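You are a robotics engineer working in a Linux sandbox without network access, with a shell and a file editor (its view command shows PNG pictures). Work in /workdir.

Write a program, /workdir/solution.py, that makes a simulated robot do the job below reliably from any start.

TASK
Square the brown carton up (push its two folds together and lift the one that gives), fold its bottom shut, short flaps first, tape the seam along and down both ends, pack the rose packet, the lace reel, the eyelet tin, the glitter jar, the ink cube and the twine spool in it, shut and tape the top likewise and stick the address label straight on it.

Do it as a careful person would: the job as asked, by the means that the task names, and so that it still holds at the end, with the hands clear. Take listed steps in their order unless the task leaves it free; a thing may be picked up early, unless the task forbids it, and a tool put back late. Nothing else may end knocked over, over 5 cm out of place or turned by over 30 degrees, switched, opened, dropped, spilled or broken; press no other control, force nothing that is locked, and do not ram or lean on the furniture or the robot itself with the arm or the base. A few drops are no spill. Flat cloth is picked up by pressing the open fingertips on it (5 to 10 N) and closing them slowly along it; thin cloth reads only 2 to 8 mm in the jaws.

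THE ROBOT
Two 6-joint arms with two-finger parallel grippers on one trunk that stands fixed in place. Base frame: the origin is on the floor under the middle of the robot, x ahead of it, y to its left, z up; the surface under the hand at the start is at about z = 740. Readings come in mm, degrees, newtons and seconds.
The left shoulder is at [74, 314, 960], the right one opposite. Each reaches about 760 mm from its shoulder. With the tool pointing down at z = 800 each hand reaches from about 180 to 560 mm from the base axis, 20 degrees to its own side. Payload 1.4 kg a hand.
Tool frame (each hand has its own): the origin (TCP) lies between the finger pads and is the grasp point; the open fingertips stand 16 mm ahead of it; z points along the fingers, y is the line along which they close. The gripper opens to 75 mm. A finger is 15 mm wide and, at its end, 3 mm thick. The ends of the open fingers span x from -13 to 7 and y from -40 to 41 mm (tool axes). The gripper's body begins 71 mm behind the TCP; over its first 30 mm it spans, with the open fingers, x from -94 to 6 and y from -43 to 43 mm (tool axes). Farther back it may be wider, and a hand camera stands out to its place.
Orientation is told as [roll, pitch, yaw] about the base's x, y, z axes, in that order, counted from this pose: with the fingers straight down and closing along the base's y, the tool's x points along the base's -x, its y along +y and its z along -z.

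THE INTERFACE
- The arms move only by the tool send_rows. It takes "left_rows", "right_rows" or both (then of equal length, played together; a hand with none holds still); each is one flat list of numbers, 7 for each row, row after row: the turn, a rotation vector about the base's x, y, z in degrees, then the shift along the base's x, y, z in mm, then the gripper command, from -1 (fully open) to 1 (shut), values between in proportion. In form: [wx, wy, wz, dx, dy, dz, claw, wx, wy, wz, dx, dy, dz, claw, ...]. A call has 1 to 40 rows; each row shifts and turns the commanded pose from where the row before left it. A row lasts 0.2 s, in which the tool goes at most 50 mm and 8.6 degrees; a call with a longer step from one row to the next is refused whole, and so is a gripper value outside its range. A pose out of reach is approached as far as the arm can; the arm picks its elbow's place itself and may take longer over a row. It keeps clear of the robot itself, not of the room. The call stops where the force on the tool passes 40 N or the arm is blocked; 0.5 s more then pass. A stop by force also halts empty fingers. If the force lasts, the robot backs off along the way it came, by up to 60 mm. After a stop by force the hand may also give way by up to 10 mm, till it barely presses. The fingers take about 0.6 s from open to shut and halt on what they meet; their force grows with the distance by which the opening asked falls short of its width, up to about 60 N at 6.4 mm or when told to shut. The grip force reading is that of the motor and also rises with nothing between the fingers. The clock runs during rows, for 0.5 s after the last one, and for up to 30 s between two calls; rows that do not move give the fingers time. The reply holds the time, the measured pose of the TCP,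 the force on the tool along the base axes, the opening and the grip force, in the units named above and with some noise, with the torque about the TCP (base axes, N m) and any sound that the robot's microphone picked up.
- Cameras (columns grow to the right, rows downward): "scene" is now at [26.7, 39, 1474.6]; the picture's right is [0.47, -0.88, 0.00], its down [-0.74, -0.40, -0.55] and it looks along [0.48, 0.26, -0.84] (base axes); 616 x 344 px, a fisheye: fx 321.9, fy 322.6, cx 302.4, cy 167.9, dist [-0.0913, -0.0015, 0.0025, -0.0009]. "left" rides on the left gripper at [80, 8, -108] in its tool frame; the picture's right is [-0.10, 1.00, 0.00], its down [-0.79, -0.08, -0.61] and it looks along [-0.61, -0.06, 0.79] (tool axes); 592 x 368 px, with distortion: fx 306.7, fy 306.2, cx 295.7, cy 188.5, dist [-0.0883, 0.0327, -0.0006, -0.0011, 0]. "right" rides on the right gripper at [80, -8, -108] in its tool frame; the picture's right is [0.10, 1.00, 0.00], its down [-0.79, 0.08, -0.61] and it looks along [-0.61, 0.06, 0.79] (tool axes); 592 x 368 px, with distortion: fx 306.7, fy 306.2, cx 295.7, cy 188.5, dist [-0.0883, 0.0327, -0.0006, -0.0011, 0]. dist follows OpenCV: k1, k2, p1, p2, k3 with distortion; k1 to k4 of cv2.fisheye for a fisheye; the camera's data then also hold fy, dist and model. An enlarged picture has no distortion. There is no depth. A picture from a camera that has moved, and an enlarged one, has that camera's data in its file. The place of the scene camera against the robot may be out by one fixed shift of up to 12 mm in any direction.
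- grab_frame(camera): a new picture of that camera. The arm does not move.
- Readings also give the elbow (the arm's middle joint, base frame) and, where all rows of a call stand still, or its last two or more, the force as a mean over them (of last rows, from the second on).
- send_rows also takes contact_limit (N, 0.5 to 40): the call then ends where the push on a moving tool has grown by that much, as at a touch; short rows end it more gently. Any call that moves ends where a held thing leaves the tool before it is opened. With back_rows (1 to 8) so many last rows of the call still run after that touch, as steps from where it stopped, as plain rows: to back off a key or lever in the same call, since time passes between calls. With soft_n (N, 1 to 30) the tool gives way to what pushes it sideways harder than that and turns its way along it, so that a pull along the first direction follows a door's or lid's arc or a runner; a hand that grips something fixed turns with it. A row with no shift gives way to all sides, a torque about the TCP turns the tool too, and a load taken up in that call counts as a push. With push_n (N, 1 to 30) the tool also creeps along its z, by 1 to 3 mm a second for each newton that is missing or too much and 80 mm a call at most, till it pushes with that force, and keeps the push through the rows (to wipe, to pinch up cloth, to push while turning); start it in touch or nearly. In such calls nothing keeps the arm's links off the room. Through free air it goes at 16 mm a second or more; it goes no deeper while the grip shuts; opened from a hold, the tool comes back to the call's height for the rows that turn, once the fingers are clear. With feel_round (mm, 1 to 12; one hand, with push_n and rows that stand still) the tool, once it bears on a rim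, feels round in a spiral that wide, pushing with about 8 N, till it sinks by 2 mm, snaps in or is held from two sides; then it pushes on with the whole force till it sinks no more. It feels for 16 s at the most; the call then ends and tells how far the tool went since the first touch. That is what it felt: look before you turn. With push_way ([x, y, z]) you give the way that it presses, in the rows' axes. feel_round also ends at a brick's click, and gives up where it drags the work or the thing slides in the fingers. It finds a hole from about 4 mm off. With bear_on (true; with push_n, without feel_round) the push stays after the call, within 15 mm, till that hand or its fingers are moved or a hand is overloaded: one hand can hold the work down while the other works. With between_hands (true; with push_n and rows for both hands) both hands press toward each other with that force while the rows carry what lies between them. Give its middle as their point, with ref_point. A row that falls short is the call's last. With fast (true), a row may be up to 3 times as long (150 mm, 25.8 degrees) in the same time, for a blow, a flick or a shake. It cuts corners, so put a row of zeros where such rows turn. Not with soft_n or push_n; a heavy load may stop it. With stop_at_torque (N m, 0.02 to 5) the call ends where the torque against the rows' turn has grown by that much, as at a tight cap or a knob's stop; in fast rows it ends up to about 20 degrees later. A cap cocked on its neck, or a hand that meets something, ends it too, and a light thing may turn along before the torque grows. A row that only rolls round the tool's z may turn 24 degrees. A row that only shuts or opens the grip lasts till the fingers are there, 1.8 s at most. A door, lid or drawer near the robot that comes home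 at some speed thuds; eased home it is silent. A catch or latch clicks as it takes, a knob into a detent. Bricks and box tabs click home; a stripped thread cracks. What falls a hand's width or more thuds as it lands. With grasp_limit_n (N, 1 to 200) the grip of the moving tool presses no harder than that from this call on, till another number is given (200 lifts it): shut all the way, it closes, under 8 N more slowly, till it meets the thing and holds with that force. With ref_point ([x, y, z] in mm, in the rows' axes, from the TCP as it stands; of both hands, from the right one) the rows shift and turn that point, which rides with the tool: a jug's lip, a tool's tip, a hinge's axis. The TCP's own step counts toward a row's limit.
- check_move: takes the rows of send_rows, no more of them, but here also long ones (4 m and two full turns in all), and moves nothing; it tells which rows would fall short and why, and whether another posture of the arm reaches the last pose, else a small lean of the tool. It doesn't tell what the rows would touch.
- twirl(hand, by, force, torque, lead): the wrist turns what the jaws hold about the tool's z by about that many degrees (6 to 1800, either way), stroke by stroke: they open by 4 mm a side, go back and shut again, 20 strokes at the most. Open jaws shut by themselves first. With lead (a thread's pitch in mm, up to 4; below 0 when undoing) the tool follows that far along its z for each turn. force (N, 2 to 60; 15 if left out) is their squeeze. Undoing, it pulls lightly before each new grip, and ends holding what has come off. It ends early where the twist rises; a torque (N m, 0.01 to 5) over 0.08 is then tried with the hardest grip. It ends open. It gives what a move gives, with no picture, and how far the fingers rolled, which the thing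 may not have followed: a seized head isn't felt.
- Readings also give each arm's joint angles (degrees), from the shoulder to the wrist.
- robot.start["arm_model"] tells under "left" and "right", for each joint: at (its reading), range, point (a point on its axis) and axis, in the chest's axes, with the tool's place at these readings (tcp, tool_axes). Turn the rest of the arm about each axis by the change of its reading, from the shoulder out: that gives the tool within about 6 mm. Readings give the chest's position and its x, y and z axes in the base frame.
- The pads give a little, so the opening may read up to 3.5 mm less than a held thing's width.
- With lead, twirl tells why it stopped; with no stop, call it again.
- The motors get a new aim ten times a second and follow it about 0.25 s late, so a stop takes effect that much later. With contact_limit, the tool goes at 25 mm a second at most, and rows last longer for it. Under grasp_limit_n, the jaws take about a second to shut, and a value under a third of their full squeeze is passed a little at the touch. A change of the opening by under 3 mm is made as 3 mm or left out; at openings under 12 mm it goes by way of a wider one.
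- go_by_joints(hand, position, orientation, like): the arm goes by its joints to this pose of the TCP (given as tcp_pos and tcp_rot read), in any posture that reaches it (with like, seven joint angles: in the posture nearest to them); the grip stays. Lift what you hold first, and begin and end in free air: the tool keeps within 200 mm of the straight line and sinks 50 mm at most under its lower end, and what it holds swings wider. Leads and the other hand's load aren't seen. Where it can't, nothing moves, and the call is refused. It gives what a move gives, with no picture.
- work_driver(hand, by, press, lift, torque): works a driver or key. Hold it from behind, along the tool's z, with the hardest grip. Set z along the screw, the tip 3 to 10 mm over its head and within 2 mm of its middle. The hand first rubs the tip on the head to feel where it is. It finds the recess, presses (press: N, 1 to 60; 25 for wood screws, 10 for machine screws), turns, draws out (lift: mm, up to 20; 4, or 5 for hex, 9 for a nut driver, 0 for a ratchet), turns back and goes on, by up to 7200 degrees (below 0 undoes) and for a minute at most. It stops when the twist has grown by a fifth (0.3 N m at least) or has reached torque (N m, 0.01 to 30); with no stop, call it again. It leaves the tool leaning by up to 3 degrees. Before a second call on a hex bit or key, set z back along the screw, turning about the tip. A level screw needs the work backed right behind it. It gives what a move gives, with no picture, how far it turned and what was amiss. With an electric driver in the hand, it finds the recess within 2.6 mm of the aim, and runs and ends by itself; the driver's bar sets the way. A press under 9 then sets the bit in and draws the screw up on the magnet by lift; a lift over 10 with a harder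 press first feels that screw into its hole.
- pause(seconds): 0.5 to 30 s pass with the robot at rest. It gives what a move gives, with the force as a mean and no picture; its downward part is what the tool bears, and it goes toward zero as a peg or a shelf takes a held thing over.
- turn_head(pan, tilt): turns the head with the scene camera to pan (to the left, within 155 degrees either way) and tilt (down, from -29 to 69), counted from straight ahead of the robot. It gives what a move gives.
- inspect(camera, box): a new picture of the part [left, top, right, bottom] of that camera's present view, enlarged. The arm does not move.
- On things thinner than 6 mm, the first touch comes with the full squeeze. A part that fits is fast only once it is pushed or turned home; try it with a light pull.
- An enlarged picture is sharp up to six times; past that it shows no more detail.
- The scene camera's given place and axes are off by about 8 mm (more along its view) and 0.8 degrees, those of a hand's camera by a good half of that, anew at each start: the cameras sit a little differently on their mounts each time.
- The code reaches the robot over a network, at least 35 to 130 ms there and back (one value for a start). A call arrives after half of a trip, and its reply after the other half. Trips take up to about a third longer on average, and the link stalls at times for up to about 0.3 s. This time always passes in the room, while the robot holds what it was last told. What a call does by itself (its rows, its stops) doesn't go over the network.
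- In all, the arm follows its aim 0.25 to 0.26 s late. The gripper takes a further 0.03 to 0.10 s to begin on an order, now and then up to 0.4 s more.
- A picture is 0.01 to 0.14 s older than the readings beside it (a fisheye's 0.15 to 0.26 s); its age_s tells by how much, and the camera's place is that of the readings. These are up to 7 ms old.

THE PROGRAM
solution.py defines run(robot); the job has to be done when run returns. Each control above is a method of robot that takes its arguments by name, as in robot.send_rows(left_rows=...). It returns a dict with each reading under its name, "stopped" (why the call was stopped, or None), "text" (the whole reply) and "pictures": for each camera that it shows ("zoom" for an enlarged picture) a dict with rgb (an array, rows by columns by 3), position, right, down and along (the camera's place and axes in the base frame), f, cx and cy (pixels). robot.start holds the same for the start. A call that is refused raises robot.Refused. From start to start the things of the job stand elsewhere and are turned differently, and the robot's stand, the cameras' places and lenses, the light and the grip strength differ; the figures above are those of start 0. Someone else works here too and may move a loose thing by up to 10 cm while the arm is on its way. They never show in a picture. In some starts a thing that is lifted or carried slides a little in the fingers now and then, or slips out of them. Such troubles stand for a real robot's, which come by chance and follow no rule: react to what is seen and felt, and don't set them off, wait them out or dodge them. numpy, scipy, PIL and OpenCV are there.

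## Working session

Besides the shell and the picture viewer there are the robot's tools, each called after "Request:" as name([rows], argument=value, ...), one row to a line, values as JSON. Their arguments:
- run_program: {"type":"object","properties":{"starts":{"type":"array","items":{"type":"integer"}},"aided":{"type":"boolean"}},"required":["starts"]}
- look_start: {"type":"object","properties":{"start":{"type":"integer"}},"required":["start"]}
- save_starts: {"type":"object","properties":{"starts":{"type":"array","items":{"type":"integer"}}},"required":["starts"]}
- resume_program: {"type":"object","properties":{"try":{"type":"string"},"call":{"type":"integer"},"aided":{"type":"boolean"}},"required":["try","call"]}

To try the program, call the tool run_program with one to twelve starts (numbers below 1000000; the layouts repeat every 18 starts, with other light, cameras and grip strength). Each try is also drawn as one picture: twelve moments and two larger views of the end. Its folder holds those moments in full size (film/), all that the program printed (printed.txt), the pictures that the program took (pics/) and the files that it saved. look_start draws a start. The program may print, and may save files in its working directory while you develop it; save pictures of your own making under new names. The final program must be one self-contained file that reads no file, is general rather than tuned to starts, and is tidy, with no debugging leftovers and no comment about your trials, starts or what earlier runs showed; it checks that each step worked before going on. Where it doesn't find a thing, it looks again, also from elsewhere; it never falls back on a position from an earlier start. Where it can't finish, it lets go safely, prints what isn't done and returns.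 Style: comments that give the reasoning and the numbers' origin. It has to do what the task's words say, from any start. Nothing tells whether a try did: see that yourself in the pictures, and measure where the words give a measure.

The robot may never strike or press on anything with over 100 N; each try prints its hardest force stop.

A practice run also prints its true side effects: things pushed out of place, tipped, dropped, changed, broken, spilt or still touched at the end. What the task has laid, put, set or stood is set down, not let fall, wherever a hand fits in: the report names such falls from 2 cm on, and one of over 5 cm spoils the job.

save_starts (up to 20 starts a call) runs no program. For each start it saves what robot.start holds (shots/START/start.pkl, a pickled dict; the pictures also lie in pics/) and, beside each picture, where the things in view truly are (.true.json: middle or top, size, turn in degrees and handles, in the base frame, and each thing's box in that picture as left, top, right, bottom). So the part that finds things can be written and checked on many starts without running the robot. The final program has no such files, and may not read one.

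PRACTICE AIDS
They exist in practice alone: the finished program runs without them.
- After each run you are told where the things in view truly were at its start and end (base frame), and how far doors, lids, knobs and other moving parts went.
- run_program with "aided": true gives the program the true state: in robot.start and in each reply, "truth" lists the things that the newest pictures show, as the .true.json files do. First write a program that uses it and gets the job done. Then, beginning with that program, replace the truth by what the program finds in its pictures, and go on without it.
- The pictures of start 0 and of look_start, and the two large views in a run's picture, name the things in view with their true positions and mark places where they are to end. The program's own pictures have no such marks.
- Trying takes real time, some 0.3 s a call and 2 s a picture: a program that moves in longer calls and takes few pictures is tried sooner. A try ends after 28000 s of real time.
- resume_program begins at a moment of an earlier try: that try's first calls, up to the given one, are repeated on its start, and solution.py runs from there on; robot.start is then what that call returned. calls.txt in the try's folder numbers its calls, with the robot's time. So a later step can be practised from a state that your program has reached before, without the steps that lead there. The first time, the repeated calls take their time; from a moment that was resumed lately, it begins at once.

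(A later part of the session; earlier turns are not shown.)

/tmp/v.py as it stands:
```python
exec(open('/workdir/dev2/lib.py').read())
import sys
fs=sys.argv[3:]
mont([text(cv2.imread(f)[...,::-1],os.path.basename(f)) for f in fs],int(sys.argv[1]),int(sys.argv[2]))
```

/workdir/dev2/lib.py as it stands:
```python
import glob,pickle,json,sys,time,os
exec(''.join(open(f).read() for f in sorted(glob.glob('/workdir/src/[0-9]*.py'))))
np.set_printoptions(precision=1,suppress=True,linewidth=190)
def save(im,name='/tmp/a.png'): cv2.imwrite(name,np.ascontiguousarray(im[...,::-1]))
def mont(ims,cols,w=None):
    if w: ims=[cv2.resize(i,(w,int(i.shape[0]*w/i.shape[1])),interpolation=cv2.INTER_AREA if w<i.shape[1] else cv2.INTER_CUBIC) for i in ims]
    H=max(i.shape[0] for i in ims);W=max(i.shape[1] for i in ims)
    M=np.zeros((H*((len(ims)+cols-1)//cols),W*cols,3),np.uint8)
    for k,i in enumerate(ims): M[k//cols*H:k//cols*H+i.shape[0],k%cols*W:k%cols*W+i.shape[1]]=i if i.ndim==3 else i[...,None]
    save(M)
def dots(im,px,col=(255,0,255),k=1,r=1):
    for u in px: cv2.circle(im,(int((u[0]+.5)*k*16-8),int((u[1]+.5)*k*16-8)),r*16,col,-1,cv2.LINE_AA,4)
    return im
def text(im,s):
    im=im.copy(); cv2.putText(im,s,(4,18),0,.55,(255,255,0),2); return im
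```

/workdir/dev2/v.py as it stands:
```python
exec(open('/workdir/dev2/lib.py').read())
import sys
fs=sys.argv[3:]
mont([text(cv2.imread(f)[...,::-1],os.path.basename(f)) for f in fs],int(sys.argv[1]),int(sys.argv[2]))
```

```bash
cd /workdir; cat src/10_flat.py src/09_handling.py
```

```text
# ---------------------------------------------------------------- making room, squaring up

WORK_X = 395.0                        # nearer, the base plate is in the tape gun's way


class Squaring(Handling):
    """Brings the flat carton to where both hands work well, and squares it up there."""

    def choose_places(self):
        """As far right as the gun allows, for the things to be packed lie on the left."""
        for y in range(-30, 101, 10):
            # The left hand needs 25 mm of table in front of the carton, the right one room beside it.
            place = Place(vec(max(390, self.rig.terrain.near_edge + 162), y, 0), -90)
            fold = np.array([place(LENGTH / 2 + WIDTH, v, TABLE + 10) for v in range(-140, 141, 20)])
            aims = [self.under_fold(place, 0, -20, 36), self.under_fold(place, 16, 20, 52)]
            if (min(block.distance(fold).min() for block in self.gun.blocks()) > 15
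                    and self.fits(self.right, aims, FULL_OPEN, ["carton"] + [item.name for item in self.items]) > 4):
                break
        self.flat_place = place
        self.work = vec(WORK_X, np.clip(y - 40, -45, 20), 0)

    def flat_footprint(self, place):
        return Block(place(WIDTH / 2, 0, TABLE), place.axes, ((LENGTH + WIDTH) / 2 + 12, FLAP + 62, 50))

    def keep_out(self):
        """Where the flat carton will slide, the left hand will stop it, and the carton will stand."""
        start, end = self.carton.place, self.flat_place
        way = [Place(start.centre + share * (end.centre - start.centre), start.yaw + share * (end.yaw - start.yaw))
               for share in np.linspace(0, 1, 5)]
        return [*map(self.flat_footprint, way), Block(end(-150, 30, TABLE), end.axes, (65, 65, 50)),
                Block(at_height(self.work, TABLE) - 400 * EY, np.eye(3), (400, 565, 50))]

    def in_the_way(self, blocks):
        return sorted((item for item in self.items
                       if min(block.distance(item.place(0, 0, TABLE)) for block in blocks) < item.radius - 4),
                      key=lambda item: item.place.centre[1])

    def make_room(self):
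        """Moves the things that are in the way; the far ones may have to wait for the carton's move."""
        self.choose_places()
        for _ in range(2):
            for item in self.in_the_way(self.keep_out()):
                self.move_aside(item, self.keep_out())
        left_over = self.in_the_way(self.keep_out()[1:5])
        if left_over:
            raise Trouble(f"the {left_over[0].name} cannot be got out of the carton's way")
        self.slide_flat_carton()
        for item in self.in_the_way(self.keep_out()):
            if not self.move_aside(item, self.keep_out()):
                raise Trouble(f"the {item.name} cannot be got out of the way")

    def see_flat_carton(self):
        """Locates the flat carton with the scene camera."""
        eyes = self.eyes
        self.rig.park()
        place = eyes.find_flat_carton()
        view = eyes.take(around=[place(u, v, TABLE) for u in (-150, 320) for v in (-165, 165)])
        values = np.zeros(3)
        for reach in (25, 10, 4):
            edges = eyes.flat_edges(view, place.moved(values), reach)
            if len(edges[0]) < 40:
                raise Trouble("the flat carton's edges do not show")
            values = fit(lambda v: outline_misses(view, place.moved(v), edges), values, vec(30, 30, 6), reach / 3)
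        self.note_carton(self.carton.but(place=place.moved(values)))
        return self.carton.place

    def slide_flat_carton(self):
        arm, goal = self.right, self.flat_place
        spots = [(WIDTH / 2 + 25, v, TABLE + 13) for v in (-70, 0)]
        for _ in range(4):
            place = self.see_flat_carton()
            distance, twist = place.off(goal)
            if distance < 10 and twist < 3:
                return
            plan = self.plan_drag(arm, "carton", place, goal, spots, FULL_OPEN)
            if plan is None:
                break
            self.rig.travel(arm, self.pressing(place, *plan).shifted(70 * EZ), FULL_OPEN)
            self.drag(arm, place, goal, plan, FULL_OPEN, 8)
        raise Trouble("the flat carton could not be slid into place")

    def under_fold(self, place, angle, depth, lean, force=0):
        """The right hand's lower finger, reaching `depth` past the right fold as that rises by `angle`.

        Any force goes toward the left fold; one that went higher would only tip the whole tube.
        """
        axes = leaning(-place.u, lean, -place.v)
        fold = place(LENGTH / 2 + (WIDTH + 2) * cos(angle), -15, TABLE + BOARD + WIDTH * sin(angle))
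        point = fold + axes @ vec(0, -3, depth)
        point[2] = max(point[2], TABLE + 3)
        return finger_aim(point, axes, -1).pushing(force * unit(place(-LENGTH / 2, -15, TABLE) - fold), point)

    def at_left_fold(self, place, u, lean, z=TABLE + 6):
        return Aim(place(u, -10, z), leaning(place.u, lean, -place.v))

    def on_top_wall(self, place, angle, lean, above=0):
        """The right hand astride the upper right corner, its upper finger on the top wall."""
        point = place(50, -5, TABLE + 6 + 172 * sin(angle) + above)
        return finger_aim(point, leaning(-place.u, lean, -place.v), 1)

    def pin_lower_layer(self):
        """Sets a left fingertip on the lower long flap, which sticks out 3.5 mm from the short one above."""
        rig, arm, place = self.rig, self.left, self.carton.place
        edge = -SHORT_WALL / 2 - FLAP

        def pin(v, z):
            return finger_aim(place(35, v, z + 1), leaning(place.v, 38, -place.u), -1)

        rig.travel(arm, pin(edge - 14, TABLE + 75), FULL_OPEN)
        rig.move(arm, pin(edge - 14, TABLE + 5), step=15)
        table = TABLE + rig.bear(arm, pin(edge - 14, TABLE), -5 * EZ)[2]
        for further in (0, 4, 8):
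            # The tip goes into the gap between the layers, till it nudges the carton, and then down.
            rig.move(arm, arm.aim.slack(), pin(edge - 9 + further, table + 5.5), step=3)
            rig.settle(arm)
            rig.move(arm, pin(edge + 5 + further, table + 5.5), pin(edge + 7 + further, table + BOARD), step=2)
            if rig.bear(arm, arm.aim.shifted(1.5 * place.v), -14 * EZ)[2] > -1.7:
                return
        rig.lift_off(arm, 70 * EZ)
        raise Trouble("the finger does not get on the carton's lower layer")

    def open_tube(self):
        """Pushing the folds together only jams a tube that lies dead flat, so the right fold is
        first lifted a little while the lower layer is pinned; then the push raises it."""
        rig, left, right = self.rig, self.left, self.right
        place = self.carton.place
        beside = self.under_fold(place, 0, 0, 36).shifted(10 * place.u)
        rig.travel(right, beside.shifted(70 * EZ), FULL_OPEN)
        rig.move(right, beside.shifted(3 * EZ), step=15)
        beside = beside.shifted(rig.bear(right, beside.shifted(-2 * EZ), -4 * EZ)[2] * EZ)
        rig.move(right, beside.shifted(2 * EZ), step=3)
        self.pin_lower_layer()
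        self.mark("pinned")
        rig.move(right, beside.shifted(-6 * place.u))
        rig.settle(right)
        lifting = [self.under_fold(place, *at).pushing(2 * (EZ - place.u)) for at in ((6, 14, 36), (14, 20, 40), (16, 22, 52))]
        rig.move(right, beside.shifted(-19 * place.u), *lifting, step=4)
        rig.wait(5)                                             # the creases creep, and keep more of it
        self.mark("primed")
        rig.follow({left: [left.aim.slack().shifted(shift) for shift in (4 * EZ, 14 * EZ - 10 * place.v)],
                    right: [right.aim.slack()]}, step=3)
        rig.shift(left, 70 * EZ - 6 * place.v, step=25)
        self.note_carton(self.carton.but(corner=15))
        rig.travel(left, self.at_left_fold(place, -138, 25, TABLE + 100), 0)
        rig.move(left, self.at_left_fold(place, -138, 25, TABLE + 5), step=12)
        rig.settle(left)
        rig.move(left, self.at_left_fold(place, -124, 25, TABLE + 5).pushing(place.u), step=4)
        rig.bear(left, self.at_left_fold(place, -124, 25, TABLE + 1), -10 * EZ)
        self.mark("stop")
        # The fold would slide up a finger that leans far, so the hand rights itself to push.
        stop = left.aim
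        for angle, lean, force in ((16, 35, 3), (16, 20, 7), (17, 20, 16), (24, 20, 12), (32, 20, 8), (45, 20, 5), (60, 20, 4)):
            rig.follow({right: [self.under_fold(place, angle, 7 + lean / 3, lean, force)],
                        left: [stop.pushing(0.7 * force * place.u)]}, step=5)
            self.mark(f"a{angle}")
        rig.follow({right: [self.under_fold(place, angle, 14, 16, 3) for angle in (75, 90)],
                    left: [self.at_left_fold(place, -124, lean).pushing(2 * place.u) for lean in (30, 36)]}, step=6)
        self.mark("square")

    def over_bend(self):
        """Let go at 90 degrees, the tube falls back to 30.  Bent to its limit of 135, it keeps 90."""
        rig, left, right = self.rig, self.left, self.right
        place = self.carton.place
        stages = ((91, 38, 3), (100, 45, 2), (110, 52, 0), (120, 58, -2))    # corner, left lean, right height
        rig.follow({right: [self.on_top_wall(place, angle, 12, above) for angle, _, above in stages],
                    left: [self.at_left_fold(place, -122 - 172 * cos(angle), lean) for angle, lean, _ in stages]}, step=6)
        self.mark("bent")
        rig.shift(left, -30 * place.u + 8 * EZ, step=6)
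        rig.move(left, self.at_left_fold(place, -150, 58, TABLE + 70), self.at_left_fold(place, -250, 30, TABLE + 180), step=25)
        rig.move(right, self.on_top_wall(place, 128, 10), self.on_top_wall(place, 135, 8).pushing(-10 * EZ), step=5)
        rig.wait(12)
        self.mark("held")
        rig.move(right, *[self.on_top_wall(place, angle, 5) for angle in (130, 115, 90)], step=6)
        rig.shift(right, 30 * EZ + 15 * place.u, step=6)
        rig.move(right, Aim(right.aim.tip + 130 * place.u, leaning(place.v, 20)), step=25)
        self.note_carton(self.carton.but(place=Place(place(107, 0, 0), place.yaw), corner=93))

    def square_up(self):
        if self.carton.corner < 10:
            self.slide_flat_carton()
        self.open_tube()
        self.over_bend()
        corner = self.see_carton(self.carton, ["corner"]).corner
        if not 80 < corner < 102:
            raise Trouble(f"the carton's corner rests at {corner:.0f} degrees")

    def see_carton(self, expected, loose=(), park=True):
        """Locates the carton with the scene camera; `loose` names the angles that are in doubt."""
        if park:
            self.rig.park()
        corners = np.array([plate.centre + plate.axes @ (plate.half * (a, b, 0))
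                            for plate in expected.plates() for a in (-1, 1) for b in (-1, 1)])
        for reach, twist in ((20, 10), (115, 30), (170, 90)):
            margin = (reach + 15 + twist / 2) * (EX + EY)
            view = self.eyes.take(around=np.r_[corners + margin, corners - margin])
            carton = self.eyes.fit_carton(view, expected, loose, reach, twist)
            if carton:
                self.note_carton(carton)
                return carton if reach == 20 or expected.place.off(carton.place)[0] < 10 else self.see_carton(carton, loose, False)
        raise Trouble("the carton does not look as it should")

    def mark(self, word):
        pass


# ------------------------------------------------------------------- handling small things

GENTLE = 10                           # N: holds any of the six things and dents none
HOVER = 75                            # mm back from a grasp, where the hand's camera sees the thing


class Grasp:
    """How a hand holds a thing: it leans by `pitch` toward `yaw`, counted from the thing's own."""

    def __init__(self, arm, thing, yaw, pitch):
        self.arm, self.thing, self.yaw, self.pitch = arm, thing, yaw, pitch
        self.opening = min(thing.size[1] + 20, FULL_OPEN)

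    def at(self, place, base=TABLE):
        """The aim with the thing standing at a place.  A high hold leaves room to its neighbours."""
        axes = leaning(heading(place.yaw + self.yaw), self.pitch)
        pads = place(0, 0, base + self.thing.height - 8)
        return Aim(pads + axes @ vec(3, 0, 9), axes)


class Handling(Setup):
    """Picks things up, sets them down and drags them."""

    def fits(self, arm, aims, opening, ignore=()):
        """Room that a hand has at some aims close to the table, to limits and to other things."""
        room = arm.room(*aims)
        if room > 0:
            joints = [arm.solve(aim.tip, aim.axes)[0] for aim in aims]
            room = min(room, self.rig.gap(arm, joints, opening, TABLE - 8, ignore).min() + 3)
        return room

    def ease(self, grasp, place):
        aim = grasp.at(place)
        aims = aim, aim.back(HOVER), aim.shifted(50 * EZ)
        return self.fits(grasp.arm, aims, grasp.opening, [grasp.thing.name])

    def grasps(self, arm, thing, place, steepest_lean=45):
        """The best grasp for each lean that has one, the most upright and roomy first."""
        outward = yaw_of(place.centre - arm.points[0]) - place.yaw
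        yaws = np.arange(0, 360, thing.symmetry) if thing.symmetry else outward + np.arange(-90, 91, 15)
        rated = []
        for pitch in range(-10, steepest_lean + 1, 5):
            options = [Grasp(arm, thing, yaw, pitch) for yaw in yaws]
            room, grasp = max(((min(self.ease(g, place), 12) - abs(wrap(g.yaw - outward)) / 90, g)
                               for g in options), key=lambda pair: pair[0])
            if room > 1:
                rated.append((room - abs(pitch) / 2, grasp))
        return [grasp for _, grasp in sorted(rated, key=lambda pair: -pair[0])]

    def look_for(self, thing):
        """Finds a thing anew with the scene camera, near its old place and then anywhere."""
        self.rig.park()
        others = [block for name, blocks in self.rig.obstacles.items() if name != thing.name for block in blocks]
        near = [block.centre + vec(x, y, 0) for block in thing.blocks() for x in (-165, 165) for y in (-165, 165)]
        yaws = (thing.place.yaw - 20, thing.place.yaw + 20) if thing is self.gun else None
        place = (self.eyes.find(self.eyes.take(around=near), thing, thing.place.centre, 130, yaws, taken=others)
                 or self.eyes.find(self.eyes.survey(), thing, vec(470, -100, 0), (290, 600), taken=others))
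        if place is None:
            raise Trouble(f"the {thing.name} is not to be seen")
        self.note(thing, place)

    def still_there(self, arm, thing):
        """Checks a thing's place with the hand's camera; False if it has been moved far."""
        old = thing.place
        yaws = (old.yaw - 12, old.yaw + 12) if thing.symmetry else None
        place = self.eyes.find(self.eyes.take(arm), thing, old.centre, 12, yaws)
        if place is None:
            self.look_for(thing)
            return False
        self.note(thing, place if thing.symmetry else Place(place.centre, old.yaw))
        return True

    def pick(self, grasp):
        """Lifts a thing.  False, with the hand empty and clear, if the plan has to be made anew."""
        rig, arm, thing = self.rig, grasp.arm, grasp.thing
        rig.travel(arm, grasp.at(thing.place).back(HOVER), grasp.opening)
        if not self.still_there(arm, thing):
            return False
        aim = grasp.at(thing.place)
        rig.move(arm, aim.back(45))
        rig.settle(arm, within=1.5)
        if rig.move(arm, aim, may_stop=True, contact_limit=18):
            rig.grip(arm, 0, GENTLE)
            if self.holds(grasp) and rig.shift(arm, 50 * EZ, rest=1, may_stop=True) and self.holds(grasp):
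                middle = (thing.place(0, 0, TABLE + thing.height / 2) - aim.tip) @ aim.axes
                arm.cargo = vec((*middle, thing.radius))
                self.rig.obstacles[thing.name] = []
                return True
        self.let_go(grasp)
        self.look_for(thing)
        return False

    def holds(self, grasp):
        return -7 < grasp.arm.width - grasp.thing.size[1] < 3

    def let_go(self, grasp, opening=None):
        arm = grasp.arm
        self.rig.grip(arm, opening or grasp.opening)
        arm.cargo = arm.cargo[:0]
        self.rig.move(arm, arm.aim.back(HOVER - 15) if arm.aim.tip[2] < TABLE + 40 else arm.aim)

    def put(self, grasp, place):
        """Carries a held thing to a place on the table and sets it down."""
        rig, arm, aim = self.rig, grasp.arm, grasp.at(place)
        rig.travel(arm, aim.shifted(50 * EZ))
        rig.move(arm, aim.shifted(8 * EZ))
        rig.move(arm, aim.shifted(-EZ), step=3)
        self.let_go(grasp)
        self.note(grasp.thing, place)

    def pressing(self, place, spot, yaw, pitch):
        """The aim for both fingertips to lie on a spot (u, v, z) of a thing at a place."""
        axes = leaning(heading(place.yaw + yaw), pitch)
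        return Aim(place(*spot) - 7 * axes[:, 0], axes)

    def plan_drag(self, arm, name, start, end, spots, opening):
        """The spot, yaw and lean with which a hand best drags a thing; None if there is none."""
        end = Place(end.centre, start.yaw + wrap(end.yaw - start.yaw))
        outward = np.mean([yaw_of(place.centre - arm.points[0]) - place.yaw for place in (start, end)])
        best = (2, None)
        for spot in spots:
            for pitch in (20, 30, 40):
                for yaw in outward + vec(0, -20, 20, -40, 40):
                    aims = [self.pressing(place, spot, yaw, pitch) for place in (start, end)]
                    aims += [aims[0].toward(aims[1], 0.5)] + [aim.shifted(55 * EZ) for aim in aims]
                    rating = min(self.fits(arm, aims, opening, [name]), 15) - pitch / 20 + 2
                    if rating > best[0]:
                        best = rating, (spot, yaw, pitch)
        return best[1]

    def drag(self, arm, start, end, plan, opening, force):
        """Presses on a thing with both fingertips and slides it; they grip better than the table."""
        rig = self.rig
        first, last = (self.pressing(place, *plan) for place in (start, end))
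        rig.move(arm, first.shifted(8 * EZ))
        rig.settle(arm, within=1.5)
        height = rig.bear(arm, first, -force * EZ)[2] * EZ
        pull = 0.4 * force * unit(last.tip - first.tip + 1e-6)
        rig.move(arm, *[aim.shifted(height).pushing(pull - force * EZ) for aim in (first, last)], step=8, rest=1)
        rig.push_home(arm, force)
        rig.lift_off(arm, 50 * EZ)

    def room_at(self, thing, points, radius):
        """Gaps that a disc at each of some points on the table leaves to everything else."""
        terrain = self.rig.terrain
        room = np.minimum(terrain.distance(points), terrain.read(terrain.to_edge, points) + 15)
        for name, blocks in self.rig.obstacles.items():
            for block in blocks if name != thing.name else ():
                room = np.minimum(room, block.distance(points))
        return room - radius

    def plan_move(self, thing, keep_out):
        """A grasp, and a free place outside some blocks where the left hand can take it again."""
        spots = grid(np.arange(225, 680, 8), np.arange(0, 580, 8), [TABLE + 10]).reshape(-1, 3)
        radius = (thing.radius + thing.size[0] / 2) / 2
        room = self.room_at(thing, spots, radius)
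        usable = (room > 16) & (np.min([block.distance(spots) for block in keep_out], 0) > thing.radius + 3)
        stretch = np.maximum(norm(at_height(self.left.points[0], TABLE) - spots) - 450, 0)
        # Just enough room for fingers is best: that leaves the most for the things to come.
        cost = np.abs(room - 30) * np.where(room < 30, 2, 0.1) + stretch / 5 + norm(spots - thing.place.centre) / 60
        spots = spots[usable][np.argsort(cost[usable])]
        for arm in self.rig.arms:
            near = spots[norm(spots - at_height(arm.points[0], TABLE)) < 620]
            for grasp in self.grasps(arm, thing, thing.place):
                for spot in near[:150:3]:
                    for swing in (0, -30, 30, -60, 60):
                        place = Place(spot, yaw_of(spot - arm.points[0]) - grasp.yaw + swing)
                        if self.ease(grasp, place) > 4:
                            return grasp, place
        return None

    def plan_turn(self, thing):
        """For a box that lies too far off and askew: a drag after which a hand can take it."""
        for arm in sorted(self.rig.arms, key=lambda arm: norm(thing.place.centre - arm.points[0])):
            outward = yaw_of(thing.place.centre - arm.points[0])
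            yaw = thing.place.yaw + wrap(outward - thing.place.yaw, thing.symmetry or 1)
            ends = thing.place(0, 0, TABLE + 10) + grid(np.arange(-90, 21, 10), np.arange(-90, 91, 10), [0]).reshape(-1, 3)
            ways = np.linspace(thing.place(0, 0, TABLE + 10), ends, 5)[1:]
            room = self.room_at(thing, ways, thing.radius)
            cost = norm(ends - arm.points[0]) / 8 - np.minimum(room[-1], 25) - 3 * np.minimum(room.min(0), 0)
            for end in ends[np.argsort(cost)[:6]]:
                place = Place(end, yaw)
                if self.grasps(arm, thing, place):
                    plan = self.plan_drag(arm, thing.name, thing.place, place, [(0, 0, TABLE + thing.height)], 30)
                    if plan:
                        return arm, place, plan
        return None

    def move_aside(self, thing, keep_out):
        """Takes a thing to the left, out of some blocks.  False if there is no way to do it now."""
        for _ in range(5):
            move = self.plan_move(thing, keep_out)
            if move:
                self.rig.park(*[arm for arm in self.rig.arms if arm is not move[0].arm])
                if self.pick(move[0]):
                    self.put(*move)
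                    return True
                continue
            twist = self.plan_turn(thing)
            if twist is None:
                return False
            arm, end, plan = twist
            self.rig.park(*[other for other in self.rig.arms if other is not arm])
            self.rig.travel(arm, self.pressing(thing.place, *plan).shifted(55 * EZ), 30)
            if self.still_there(arm, thing):
                self.drag(arm, thing.place, end, plan, 30, 5)
                self.note(thing, end)
                self.look_for(thing)
        return False
```

```bash
cd /workdir; cat src/02_arm.py src/08_setup.py; cat dev2/stage.py; cat dev2/s1.py; cat dev2/mk.py
```

```text
# ----------------------------------------------------------------------------------- arms

# The left arm as robot.start["arm_model"] gives it, at the joint angles REFERENCE: a point
# on each joint's axis, then the middle between the fingertips.  The right arm mirrors it.
REFERENCE = vec(0, 0, 90, 0, 90, 0)
JOINT_POINTS = vec((60, 300, 919), (80, 300, 960), (80, 300, 1224), (325, 300, 1284),
                   (399, 300, 1284), (434, 300, 1284), (581.3, 300, 1240))
TOOL_AT_REFERENCE = vec((0, 0, 1), (0, 1, 0), (-1, 0, 0))
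LOWEST, HIGHEST = vec(-148, -88, 2, -88, 2, -118), vec(173, 118, 175, 88, 178, 118)
TIP_AHEAD = 16.0                      # of the TCP; all aims here are for the fingertips
FULL_OPEN = 75.0
PARKED = vec(-65, 0, 85, 80, 90, 0)   # swung outward, off the scene camera's view of the work

# Degrees per N m.  GIVE is how far a joint's reading yields to a load (measured by pressing
# on the table); SAG is the bending beyond the reading, a first guess for the calibration.
GIVE = vec(0.1, 0.1, 0.15, 2.6, 3.8, 5.0)
SAG = vec(0.04, 0.04, 0.05, 0.3, 0.5, 0.4)
PLAY = vec(0, 0, 0, 0.17, 0.17, 0)    # degrees that the wrist's gears shift when a load turns over
LINK_MASSES = (1.47, 0.98, 0.47, 0.4, 0.8)     # kg, upper arm to gripper


class Aim:
    """Where a hand is to rest, and the force and torque that it exerts there."""

    def __init__(self, tip, axes, force=ZERO, torque=ZERO):
        self.tip, self.axes, self.force, self.torque = tip, axes, force, torque

    def pushing(self, force, point=None):
        """The same aim with one more force, exerted at `point` or else at the tips."""
        lever = ZERO if point is None else (point - self.tip) / 1000
        return Aim(self.tip, self.axes, self.force + force, self.torque + np.cross(lever, force))

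    def shifted(self, shift):
        return Aim(self.tip + shift, self.axes, self.force, self.torque)

    def back(self, distance):
        return Aim(self.tip - distance * self.axes[:, 2], self.axes)

    def slack(self):
        return Aim(self.tip, self.axes)

    def toward(self, other, share):
        def mix(a, b):
            return a + share * (b - a)
        axes = spin(share * turn_between(self.axes, other.axes)) @ self.axes
        return Aim(mix(self.tip, other.tip), axes, mix(self.force, other.force),
                   mix(self.torque, other.torque))


def finger_offset(axes, which):
    """From the middle between the open fingertips to the tip on the tool's +y or -y side."""
    return axes @ vec(-3, 39 * which, 0)


def finger_aim(point, axes, which):
    return Aim(point - finger_offset(axes, which), axes)


class Arm:
    """One arm.  True joint angles are the readings plus offsets plus bending under load."""

    def __init__(self, name, side):
        self.name, self.side = name, side
        self.points = JOINT_POINTS * vec(1, side, 1)
        self.pivots = vec((0, 0, -side), EY, EY, EY, (0, 0, side), (-side, 0, 0))
        self.offsets, self.sag = np.zeros(6), SAG.copy()
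        self.trunk = np.eye(3), ZERO  # turn and shift from the robot's own frame to the true one
        self.reading = None           # joint angles as last read
        self.told = None              # TCP and axes as last commanded
        self.aim = None
        self.trim = np.zeros(6)       # added to commands against joint friction
        self.jaws = FULL_OPEN         # opening asked for
        self.width = FULL_OPEN        # opening as read
        self.cargo = np.zeros((0, 4))  # balls round what it carries: tool x, y, z and radius

    def chain(self, joints, as_read=False):
        """Fingertip, tool axes, joint points and joint axes, for one posture or many."""
        joints = np.asarray(joints) - REFERENCE
        turned, shift = (np.eye(3), ZERO) if as_read else self.trunk
        axes = np.broadcast_to(turned, joints.shape[:-1] + (3, 3))
        point = np.broadcast_to(turned @ self.points[0] + shift, joints.shape[:-1] + (3,))
        points, pivots = [], []
        for i in range(6):
            points.append(point)
            pivots.append(axes @ self.pivots[i])
            axes = axes @ turn(self.pivots[i], joints[..., i])
            point = point + axes @ (self.points[i + 1] - self.points[i])
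        return point, axes @ TOOL_AT_REFERENCE, np.stack(points, -2), np.stack(pivots, -2)

    def solve(self, tip, axes, as_read=False):
        """Joint angles for a pose, and the degrees left to the nearest limit of reach."""
        if not as_read:
            tip, axes = (tip - self.trunk[1]) @ self.trunk[0], self.trunk[0].T @ axes
        wrist = tip - axes @ vec(44, 0, 182.3) - at_height(self.points[0], 960)
        swing = yaw_of(wrist)
        along = turn(EZ, -swing) @ axes[:, 2]
        sideways = np.degrees(np.arcsin(np.clip(along[1], -1, 1)))
        dip = (np.degrees(np.arctan2(-along[2], along[0])) + 90) % 360 - 90
        out, up = np.hypot(*wrist[:2]) - 20 - 74 * cos(dip), wrist[2] + 74 * sin(dip)
        upper, fore = 264.0, np.hypot(245, 60)
        bend = np.arccos(np.clip((out**2 + up**2 - upper**2 - fore**2) / (2 * upper * fore), -1, 1))
        shoulder = np.degrees(np.arctan2(out, up)
                              - np.arctan2(fore * np.sin(bend), upper + fore * np.cos(bend)))
        elbow = np.degrees(bend + np.arctan2(60, 245))
        rest = (turn(EZ, swing) @ turn(EY, dip) @ turn(EZ, sideways)).T @ axes @ TOOL_AT_REFERENCE.T
        roll = np.degrees(np.arctan2(rest[2, 1], rest[1, 1]))
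        joints = vec(-self.side * swing, shoulder, elbow, dip - shoulder - elbow + 90,
                     90 + self.side * sideways, -self.side * roll)
        stretch_left = (upper + fore - np.hypot(out, up)) / 2
        return joints, min((joints - LOWEST).min(), (HIGHEST - joints).min(), stretch_left)

    def torques(self, joints, aim=None):
        """Joint torques (N m) from the arm's own weight, and from what the hand exerts."""
        tip, axes, points, pivots = self.chain(joints)
        middles = [(points[i] + points[i + 1]) / 2 for i in (1, 2, 3)]
        middles += [0.3 * points[4] + 0.7 * points[5], tip - axes @ vec(35, 0, 116)]
        weight = np.zeros((6, 3))
        for i, (mass, middle) in enumerate(zip(LINK_MASSES, middles)):
            weight[:i + 2] += np.cross(middle - points[:i + 2], -9.81 * mass * EZ) / 1000
        exerted = ZERO if aim is None else np.cross(tip - points, aim.force) / 1000 + aim.torque
        return (pivots * weight).sum(1), (pivots * exerted).sum(1)

    def error(self, load):
        """True joint angles less their readings, under these torques."""
        return self.offsets + self.sag * load + PLAY * np.tanh(load / 0.1)

    def command(self, joints, aim):
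        """What to ask of the soft joints so that they truly rest at `joints` under a load."""
        weight, exerted = self.torques(joints, aim)
        return joints - self.error(weight - exerted) + GIVE * exerted + self.trim

    @property
    def load(self):
        return np.subtract(*self.torques(self.reading, self.aim))

    @property
    def joints(self):
        return self.reading + self.error(self.load)

    @property
    def pose(self):
        return Aim(*self.chain(self.joints)[:2])

    @property
    def lag(self):
        """How far the fingertips stand from their aim."""
        return self.pose.tip - self.aim.tip

    def compliance(self):
        """Millimetres that the fingertips yield to a newton, as a matrix."""
        tip, _, points, pivots = self.chain(self.joints)
        levers = np.cross(pivots, tip - points)
        return levers.T @ (levers * np.radians(GIVE)[:, None]) / 1000

    def balls(self, joints, width=None):
        """Centres and radii of balls that cover the arm from the elbow on, with its cargo."""
        tip, axes, points, _ = self.chain(joints)
        half = (self.width if width is None else width) / 2
        hand = [(80, 8 * self.side, -124, 22), (35, 0, -124, 16), (-44, 0, -122, 38)]
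        for s in (-1, 1):
            hand += [(-5, s * (half + 2), -8, 10), (-14, s * (half + 7), -35, 20),
                     (-18, s * (half + 8), -65, 23), (-62, s * (half + 8), -68, 23),
                     (-18, s * 22, -88, 25), (-70, s * 22, -88, 25)]
        hand = np.r_[vec(*hand), self.cargo]
        elbow, wrist = points[..., 2:3, :], points[..., 3:4, :]
        forearm = elbow + vec(0, 0.35, 0.7)[:, None] * (wrist - elbow)
        in_hand = tip[..., None, :] + hand[:, :3] @ np.swapaxes(axes, -1, -2)
        return (np.concatenate([forearm, points[..., 3:, :], in_hand], -2),
                np.r_[52, 48, 46, 42, 32, 38, hand[:, 3]])

    def body_gap(self, joints):
        """Room to the robot's own base plate, mast and shoulders, as check_move reckons it."""
        tip, axes, points, _ = self.chain(joints, as_read=True)
        hand = vec((-44, 0, -126), (80, 8 * self.side, -124), (-90, 0, -76), (0, 0, 0),
                   (-44, 43, -86), (-44, -43, -86))
        centres = np.concatenate([points[..., 2:4, :].mean(-2, keepdims=True), points[..., 3:, :],
                                  tip[..., None, :] + hand @ np.swapaxes(axes, -1, -2)], -2)
        x, y, z = np.moveaxis(centres, -1, 0)
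        plate = (np.hypot(np.maximum(x - 174, 0), np.maximum(z - 853, 0))
                 + np.minimum(np.maximum(x - 174, z - 853), 0))
        mast = np.hypot(x + 35, y) - 32
        shoulder = np.hypot(np.hypot(x - 60, np.abs(y) - 300), np.maximum(z - 980, 0)) - np.where(y * self.side > 0, 66, 110)
        radii = vec(49, 33, 19, 37, 35, 16, 13, 18, 28, 28)
        return (np.minimum(np.minimum(plate, mast), shoulder) - radii).min(-1)

    def room(self, *aims):
        """The least that any of the aims leaves to a joint's limit (degrees) or the body (mm)."""
        least = np.inf
        for aim in aims:
            joints, margin = self.solve(aim.tip, aim.axes)
            if margin > 0:
                asked = self.command(joints, aim) - self.trim
                margin = min(margin, (asked - LOWEST).min(), (HIGHEST - asked).min(),
                             self.body_gap(asked) - 5)
            least = min(least, margin)
        return least


# ---------------------------------------------------------------------------- getting ready

class Setup:
    """What the robot knows of the table, and how it comes to know it."""

    def __init__(self, robot):
        self.rig = Rig(robot)
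        self.eyes = Eyes(self.rig)
        self.left, self.right = self.rig.arms
        *self.items, self.gun, self.label = things_of_the_job()
        self.carton = None

    def attempt(self, step, *args, tries=3):
        """Does a step; if it fails, gets the hands clear and tries again."""
        for left in reversed(range(tries)):
            try:
                return step(*args)
            except Trouble as trouble:
                print(f"At {self.rig.reply['clock']:.0f} s: {trouble}.")
                self.withdraw()
                if not left:
                    raise

    def withdraw(self):
        """Lets go of any flap, backs both hands off the way they point, and parks them."""
        rig = self.rig
        for arm in rig.arms:
            if 1.5 < arm.width < 6:
                rig.grip(arm, 35)
            arm.cargo = arm.cargo[:0]
            rig.back_off(arm)
        for arm in rig.arms * 2:                                # one may have to wait for the other
            with contextlib.suppress(Trouble):
                rig.park(arm)

    def note(self, thing, place):
        """Remembers where a thing lies, or with None that it has left the table."""
        thing.place = place
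        self.rig.obstacles[thing.name] = thing.blocks() if place else []

    def note_carton(self, carton):
        self.carton = carton
        self.rig.obstacles["carton"] = carton.plates()

    def calibrate(self):
        """Both hands look at the flat carton from many postures; that shows their errors."""
        rig, eyes = self.rig, self.eyes
        rig.park()
        rig.read(rig.robot.turn_head(**HEAD))
        eyes.latest.clear()
        rig.obstacles["back"] = [Block(vec(900, 0, 900), np.eye(3), (340, 900, 300))]
        place = eyes.find_flat_carton()
        halves = [[place(u + a, b, TABLE) for a in (-135, 135) for b in (-165, 165)] for u in (-15, 185)]
        views = [eyes.take(around=half) for half in halves]
        outline, normals = flat_outline()
        beside = place.centre + ((outline + 25 * normals) * (1, 1, 0) + TABLE * EZ) @ place.axes.T
        for arm in rig.arms:
            for joints in eyes.viewpoints(arm, place, 15):
                try:
                    rig.travel(arm, Aim(*arm.chain(joints)[:2]), FULL_OPEN)
                except Trouble:
                    continue                                    # one view less does no harm
                views.append(eyes.take(arm))
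            rig.park(arm)
            eyes.learn_table([view for view in views if view.arm is arm], beside)
        if place.off(eyes.find_flat_carton())[0] > 8:
            raise Trouble("the carton was moved while the cameras looked at it")
        self.views = views
        self.note_carton(Carton(eyes.calibrate(views, place), lying=True, corner=2))
        for arm in rig.arms:
            rig.forget_aim(arm, told=arm.told)

    def survey(self):
        """Finds everything on the table."""
        rig, eyes = self.rig, self.eyes
        rig.park()
        view = self.view = eyes.survey()
        known = self.carton.plates()
        searches = [(self.gun, vec(390, -500, 0), (220, 260), (-45, 55)), (self.label, vec(650, -280, 0), (190, 240), None)]
        for thing, centre, reach, yaws in searches + [(item, vec(470, 70, 0), (290, 420), None) for item in self.items]:
            self.note(thing, eyes.find(view, thing, centre, reach, yaws, taken=known))
            if thing.place is None:
                raise Trouble(f"the {thing.name} is not to be seen")
            if thing is not self.label:
                known += thing.blocks()
        rig.terrain = Terrain(eyes, view, known)
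        # The instruction card leans back from about 70 mm behind the label's middle.
        rig.obstacles["back"] = [Block(vec(self.label.place.centre[0] + 255, 0, 880), np.eye(3), (200, 900, 140))]
ABBR=lambda n:''.join(w[0] for w in n.split()[2:])
_follow=Rig.follow
def follow(s,paths,**k):
    try: return _follow(s,paths,**k)
    finally:
        if VERBOSE[0]: log('    f',s.robot.n,*[f'{a.name[0]} {a.aim.tip} F{a.aim.force} lag{a.lag} read{vec(*s.reply[a.name+"_wrist_force"]).round()} w{a.width}' for a in paths],*s.sounds[follow.n:]); follow.n=len(s.sounds)
follow.n=0; Rig.follow=follow; VERBOSE=[False]
def loud(f):
    def g(j):
        VERBOSE[0]=True
        try: f(j)
        finally: VERBOSE[0]=False
    return g
class Dev(TOP):
    pics=0
    def mark(s,word):
        spy=s.rig.robot
        if not spy.truth: log('  @',word,spy.n); return
        r=spy.grab_frame(camera='scene'); cv2.imwrite(f'm{spy.n:03d}_{word}.png',r['pictures']['scene']['rgb'][...,::-1]); c=spy.now.get('brown carton')
        log('  @',word,spy.n,'t%.0f'%spy.clock,*((c['centre'],c['yaw'],c['tilt']) if c else ()),*['%s=%g'%(ABBR(k),t['now']) for k,t in spy.now.items() if k.startswith('brown carton') and 'now' in t and abs(t['now'])>2 and k[13:]!='back wall'],
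            *[f'| {a.name[0]} {a.lag} F{vec(*s.rig.reply[a.name+"_wrist_force"]).round()} w{a.width}' for a in s.rig.arms if np.abs(a.joints-PARKED).max()>6])
    def see_flat_carton(s):
        p=super().see_flat_carton(); log('  flat',p.centre[:2],round(p.yaw,1),s.rig.robot.now.get('brown carton',{}).get('centre')); return p
    def see_carton(s,expected,*a,**k):
        try: c=super().see_carton(expected,*a,**k)
        finally:
            if hasattr(s.eyes,'seen'):
                v,px,good=s.eyes.seen; im=v.rgb.copy()
                for p,g in zip(px,good): cv2.circle(im,(int(p[0]+.5),int(p[1]+.5)),1,(0,255,255) if g else (255,0,0),-1)
                cv2.imwrite(f'c{s.rig.robot.n:03d}.png',im[...,::-1]); pickle.dump(freeze(dict(view=v,expected=expected,a=a,hues=s.eyes.table_hues,q=[x.reading for x in s.rig.arms])),open(f'c{s.rig.robot.n:03d}.pkl','wb')); del s.eyes.seen
        log('  see',s.rig.robot.n,c.place.centre[:2],'%.1f corner %.1f'%(c.place.yaw,c.corner),vec(*c.short),vec(*c.long),'score %.2f'%s.eyes.score,'off %.0f %.0f'%expected.place.off(c.place)); s.mark('seen'); return c
    def pick(s,g):
        ok=super().pick(g); log('  pick',g.thing.name,g.arm.name,g.pitch,ok,g.arm.width,'score %.2f'%s.eyes.score,s.rig.robot.n); return ok
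    def attempt(s,step,*a,**k):
        r=super().attempt(step,*a,**k); log(' ok',step.__name__,s.rig.robot.n,'t%.0f'%s.rig.robot.clock); return r
    def withdraw(s):
        log(*[l.strip()[19:60] for l in traceback.format_exc().splitlines() if l.startswith('  File')][1:]); s.mark('trouble'); super().withdraw()
    def still_there(s,arm,thing):
        old=thing.place; ok=super().still_there(arm,thing)
        if not ok or thing is s.gun: log('  still',thing.name,ok,'score %.2f'%s.eyes.score,'off %.0f %.0f'%old.off(thing.place))
        return ok
    def put(s,g,p): super().put(g,p); log('  put',p.centre[:2])
    def drag(s,arm,a,b,*k): log('  drag',a.centre[:2],round(a.yaw,1),b.centre[:2],round(b.yaw,1),k); loud(lambda j:TOP.drag(s,arm,a,b,*k))(s)
def print(*a): log('PRINT',*a)
def checkpoint(job,name):
    drop=lambda d,*k:{a:b for a,b in d.items() if a not in k}
    e=drop(vars(job.eyes),'seen'); e['latest']={}
    S=dict(job=drop(vars(job),'views','view'),rig=drop(vars(job.rig),'reply'),eyes=e,arms=[vars(a) for a in job.rig.arms],n=job.rig.robot.n,name=name,truth=job.rig.robot.truth)
    pickle.dump(freeze(S),open(f'k_{name}.pkl','wb')); log('==',name,'call',S['n'],'t%.0f'%job.rig.robot.clock)
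def play(robot,stages):
    spy=Spy(robot); job=Dev(spy); t0=time.time(); first=0; stages=stages(job)
    if STATE:
        import zlib; D=restore(job,pickle.loads(zlib.decompress(base64.b64decode(STATE)))); spy.n=D['n']; first=[k for k,_ in stages].index(FIRST) if FIRST else [k for k,_ in stages].index(D['name'])+1
    try:
        for name,f in stages[first:]:
            f(job); checkpoint(job,name)
            if name==LAST: break
    except Exception: log('\n'.join([l[:200] for l in traceback.format_exc().splitlines() if l.startswith('  File') or not l.startswith(' ')][-6:])); job.mark('fail'); checkpoint(job,'fail')
    log('real %.0f'%(time.time()-t0))
def _look(s,word):
    v=s.eyes.take(s.right); n=s.rig.robot.n; cv2.imwrite(f'h{n:03d}_{word}.png',v.rgb[...,::-1]); t=s.rig.robot.now.get('red tape gun')
    pickle.dump(freeze(dict(view=v,pose=s.right.pose,gun=t,hues=s.eyes.table_hues)),open(f'h{n:03d}.pkl','wb'))
    log('  look',word,n,'lag',s.right.lag,'w',s.right.width,*((t['centre'],t['handles'],t['yaw'],t['tilt']) if t else ()))
def _rolled(s,grip,u,z,e,F,drift):
    O,G=grip.gun_in(s.right.pose); p=s.seam(); d=(O+G@ROLLER-p(0,0,s.carton.top))@p.axes; r=s.rig
    log('   %3d %6.1f %5.1f %2d %-8s-> u %6.1f v %4.1f z %5.1f e %4.1f'%(r.robot.n,u,z,e,F,*d,np.degrees(np.arcsin(-G[2,0]))),drift,'L',s.left.lag.round(),*[l.split('heard')[1] for l in r.sounds[_rolled.n:]]); _rolled.n=len(r.sounds)
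_rolled.n=0; Dev.look=_look; Dev.rolled=_rolled
def _packed(s,thing):
    v=s.eyes.take(s.left); n=s.rig.robot.n; cv2.imwrite(f'p{n:03d}.png',v.rgb[...,::-1]); box=s.crosswise(); T=s.rig.robot.now
    pickle.dump(freeze(dict(view=v,box=box,truth=T,hues=s.eyes.table_hues)),open(f'p{n:03d}.pkl','wb'))
    c=T.get('brown carton inside'); 
    if c: o=Place(vec(*(c.get('centre') or c.get('top'))),-90+wrap(c['yaw']+90,180)); log('  packed',thing.name,n,*[f"| {i.name} {(vec(*T[i.name]['centre'])-o(0,0,FLOOR+i.height/2))@o.axes} {T[i.name]['tilt']}" for i in s.items if i.name in T and norm((T[i.name]['centre']-o.centre)[:2])<130])
Dev.packed=_packed
NAMES=['find','room','square','bottom','over','reel','tin','packet','jar','spool','cube','top','gun','label']
def show(j):
    j.rig.park(); c=j.carton; v=j.eyes.take(around=[c.place(a,b,z) for a in(-170,170) for b in(-130,130) for z in (TABLE,c.top)]); cv2.imwrite(f'z{j.rig.robot.n:03d}.png',v.rgb[...,::-1])
def run(robot):
    play(robot,lambda j:[(n,lambda j,f=f:f()) for n,(_,f) in zip(NAMES,j.steps())]+[('show',show)]+MORE)
MORE=[]
#!/usr/bin/env python3
"mk.py STAGES.py [last] [run checkpoint]: joins src and the harness into solution.py"
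import sys,glob,base64,zlib,re,pickle,py_compile
a=sys.argv[1:]; src=''.join(open(f).read() for f in sorted(glob.glob('/workdir/src/[0-9]*.py')))
top=re.findall(r'^class (\w+)',src,re.M)[-1]; state=''
if len(a)>3:
    raw=open(f'/workdir/runs/{a[2]}/k_{a[3]}.pkl','rb').read(); state=base64.b64encode(zlib.compress(raw)).decode(); print('resume',a[2],'call',dict(pickle.loads(raw)[1])['n'])
d='/workdir/dev2/'
open('/workdir/solution.py','w').write(src+open(d+'spy.py').read()+f'TOP={top}\nLAST={a[1] if len(a)>1 else None!r}\nSTATE={state!r}\nFIRST={a[4] if len(a)>4 else None!r}\n'+open(d+'stage.py').read()+open(d+'s1.py').read()+(open(d+a[0]).read() if a[0]!='s1.py' else ''))
py_compile.compile('/workdir/solution.py',doraise=True)
```

```bash
cd /workdir; python3 dev2/v.py 3 500 runs/073_start1/m143_primed.png runs/073_start1/m152_stop.png runs/073_start1/m156_a16.png runs/073_start1/m158_a17.png runs/073_start1/m162_a32.png runs/073_start1/m166_a60.png
```

```text
(no output)
```

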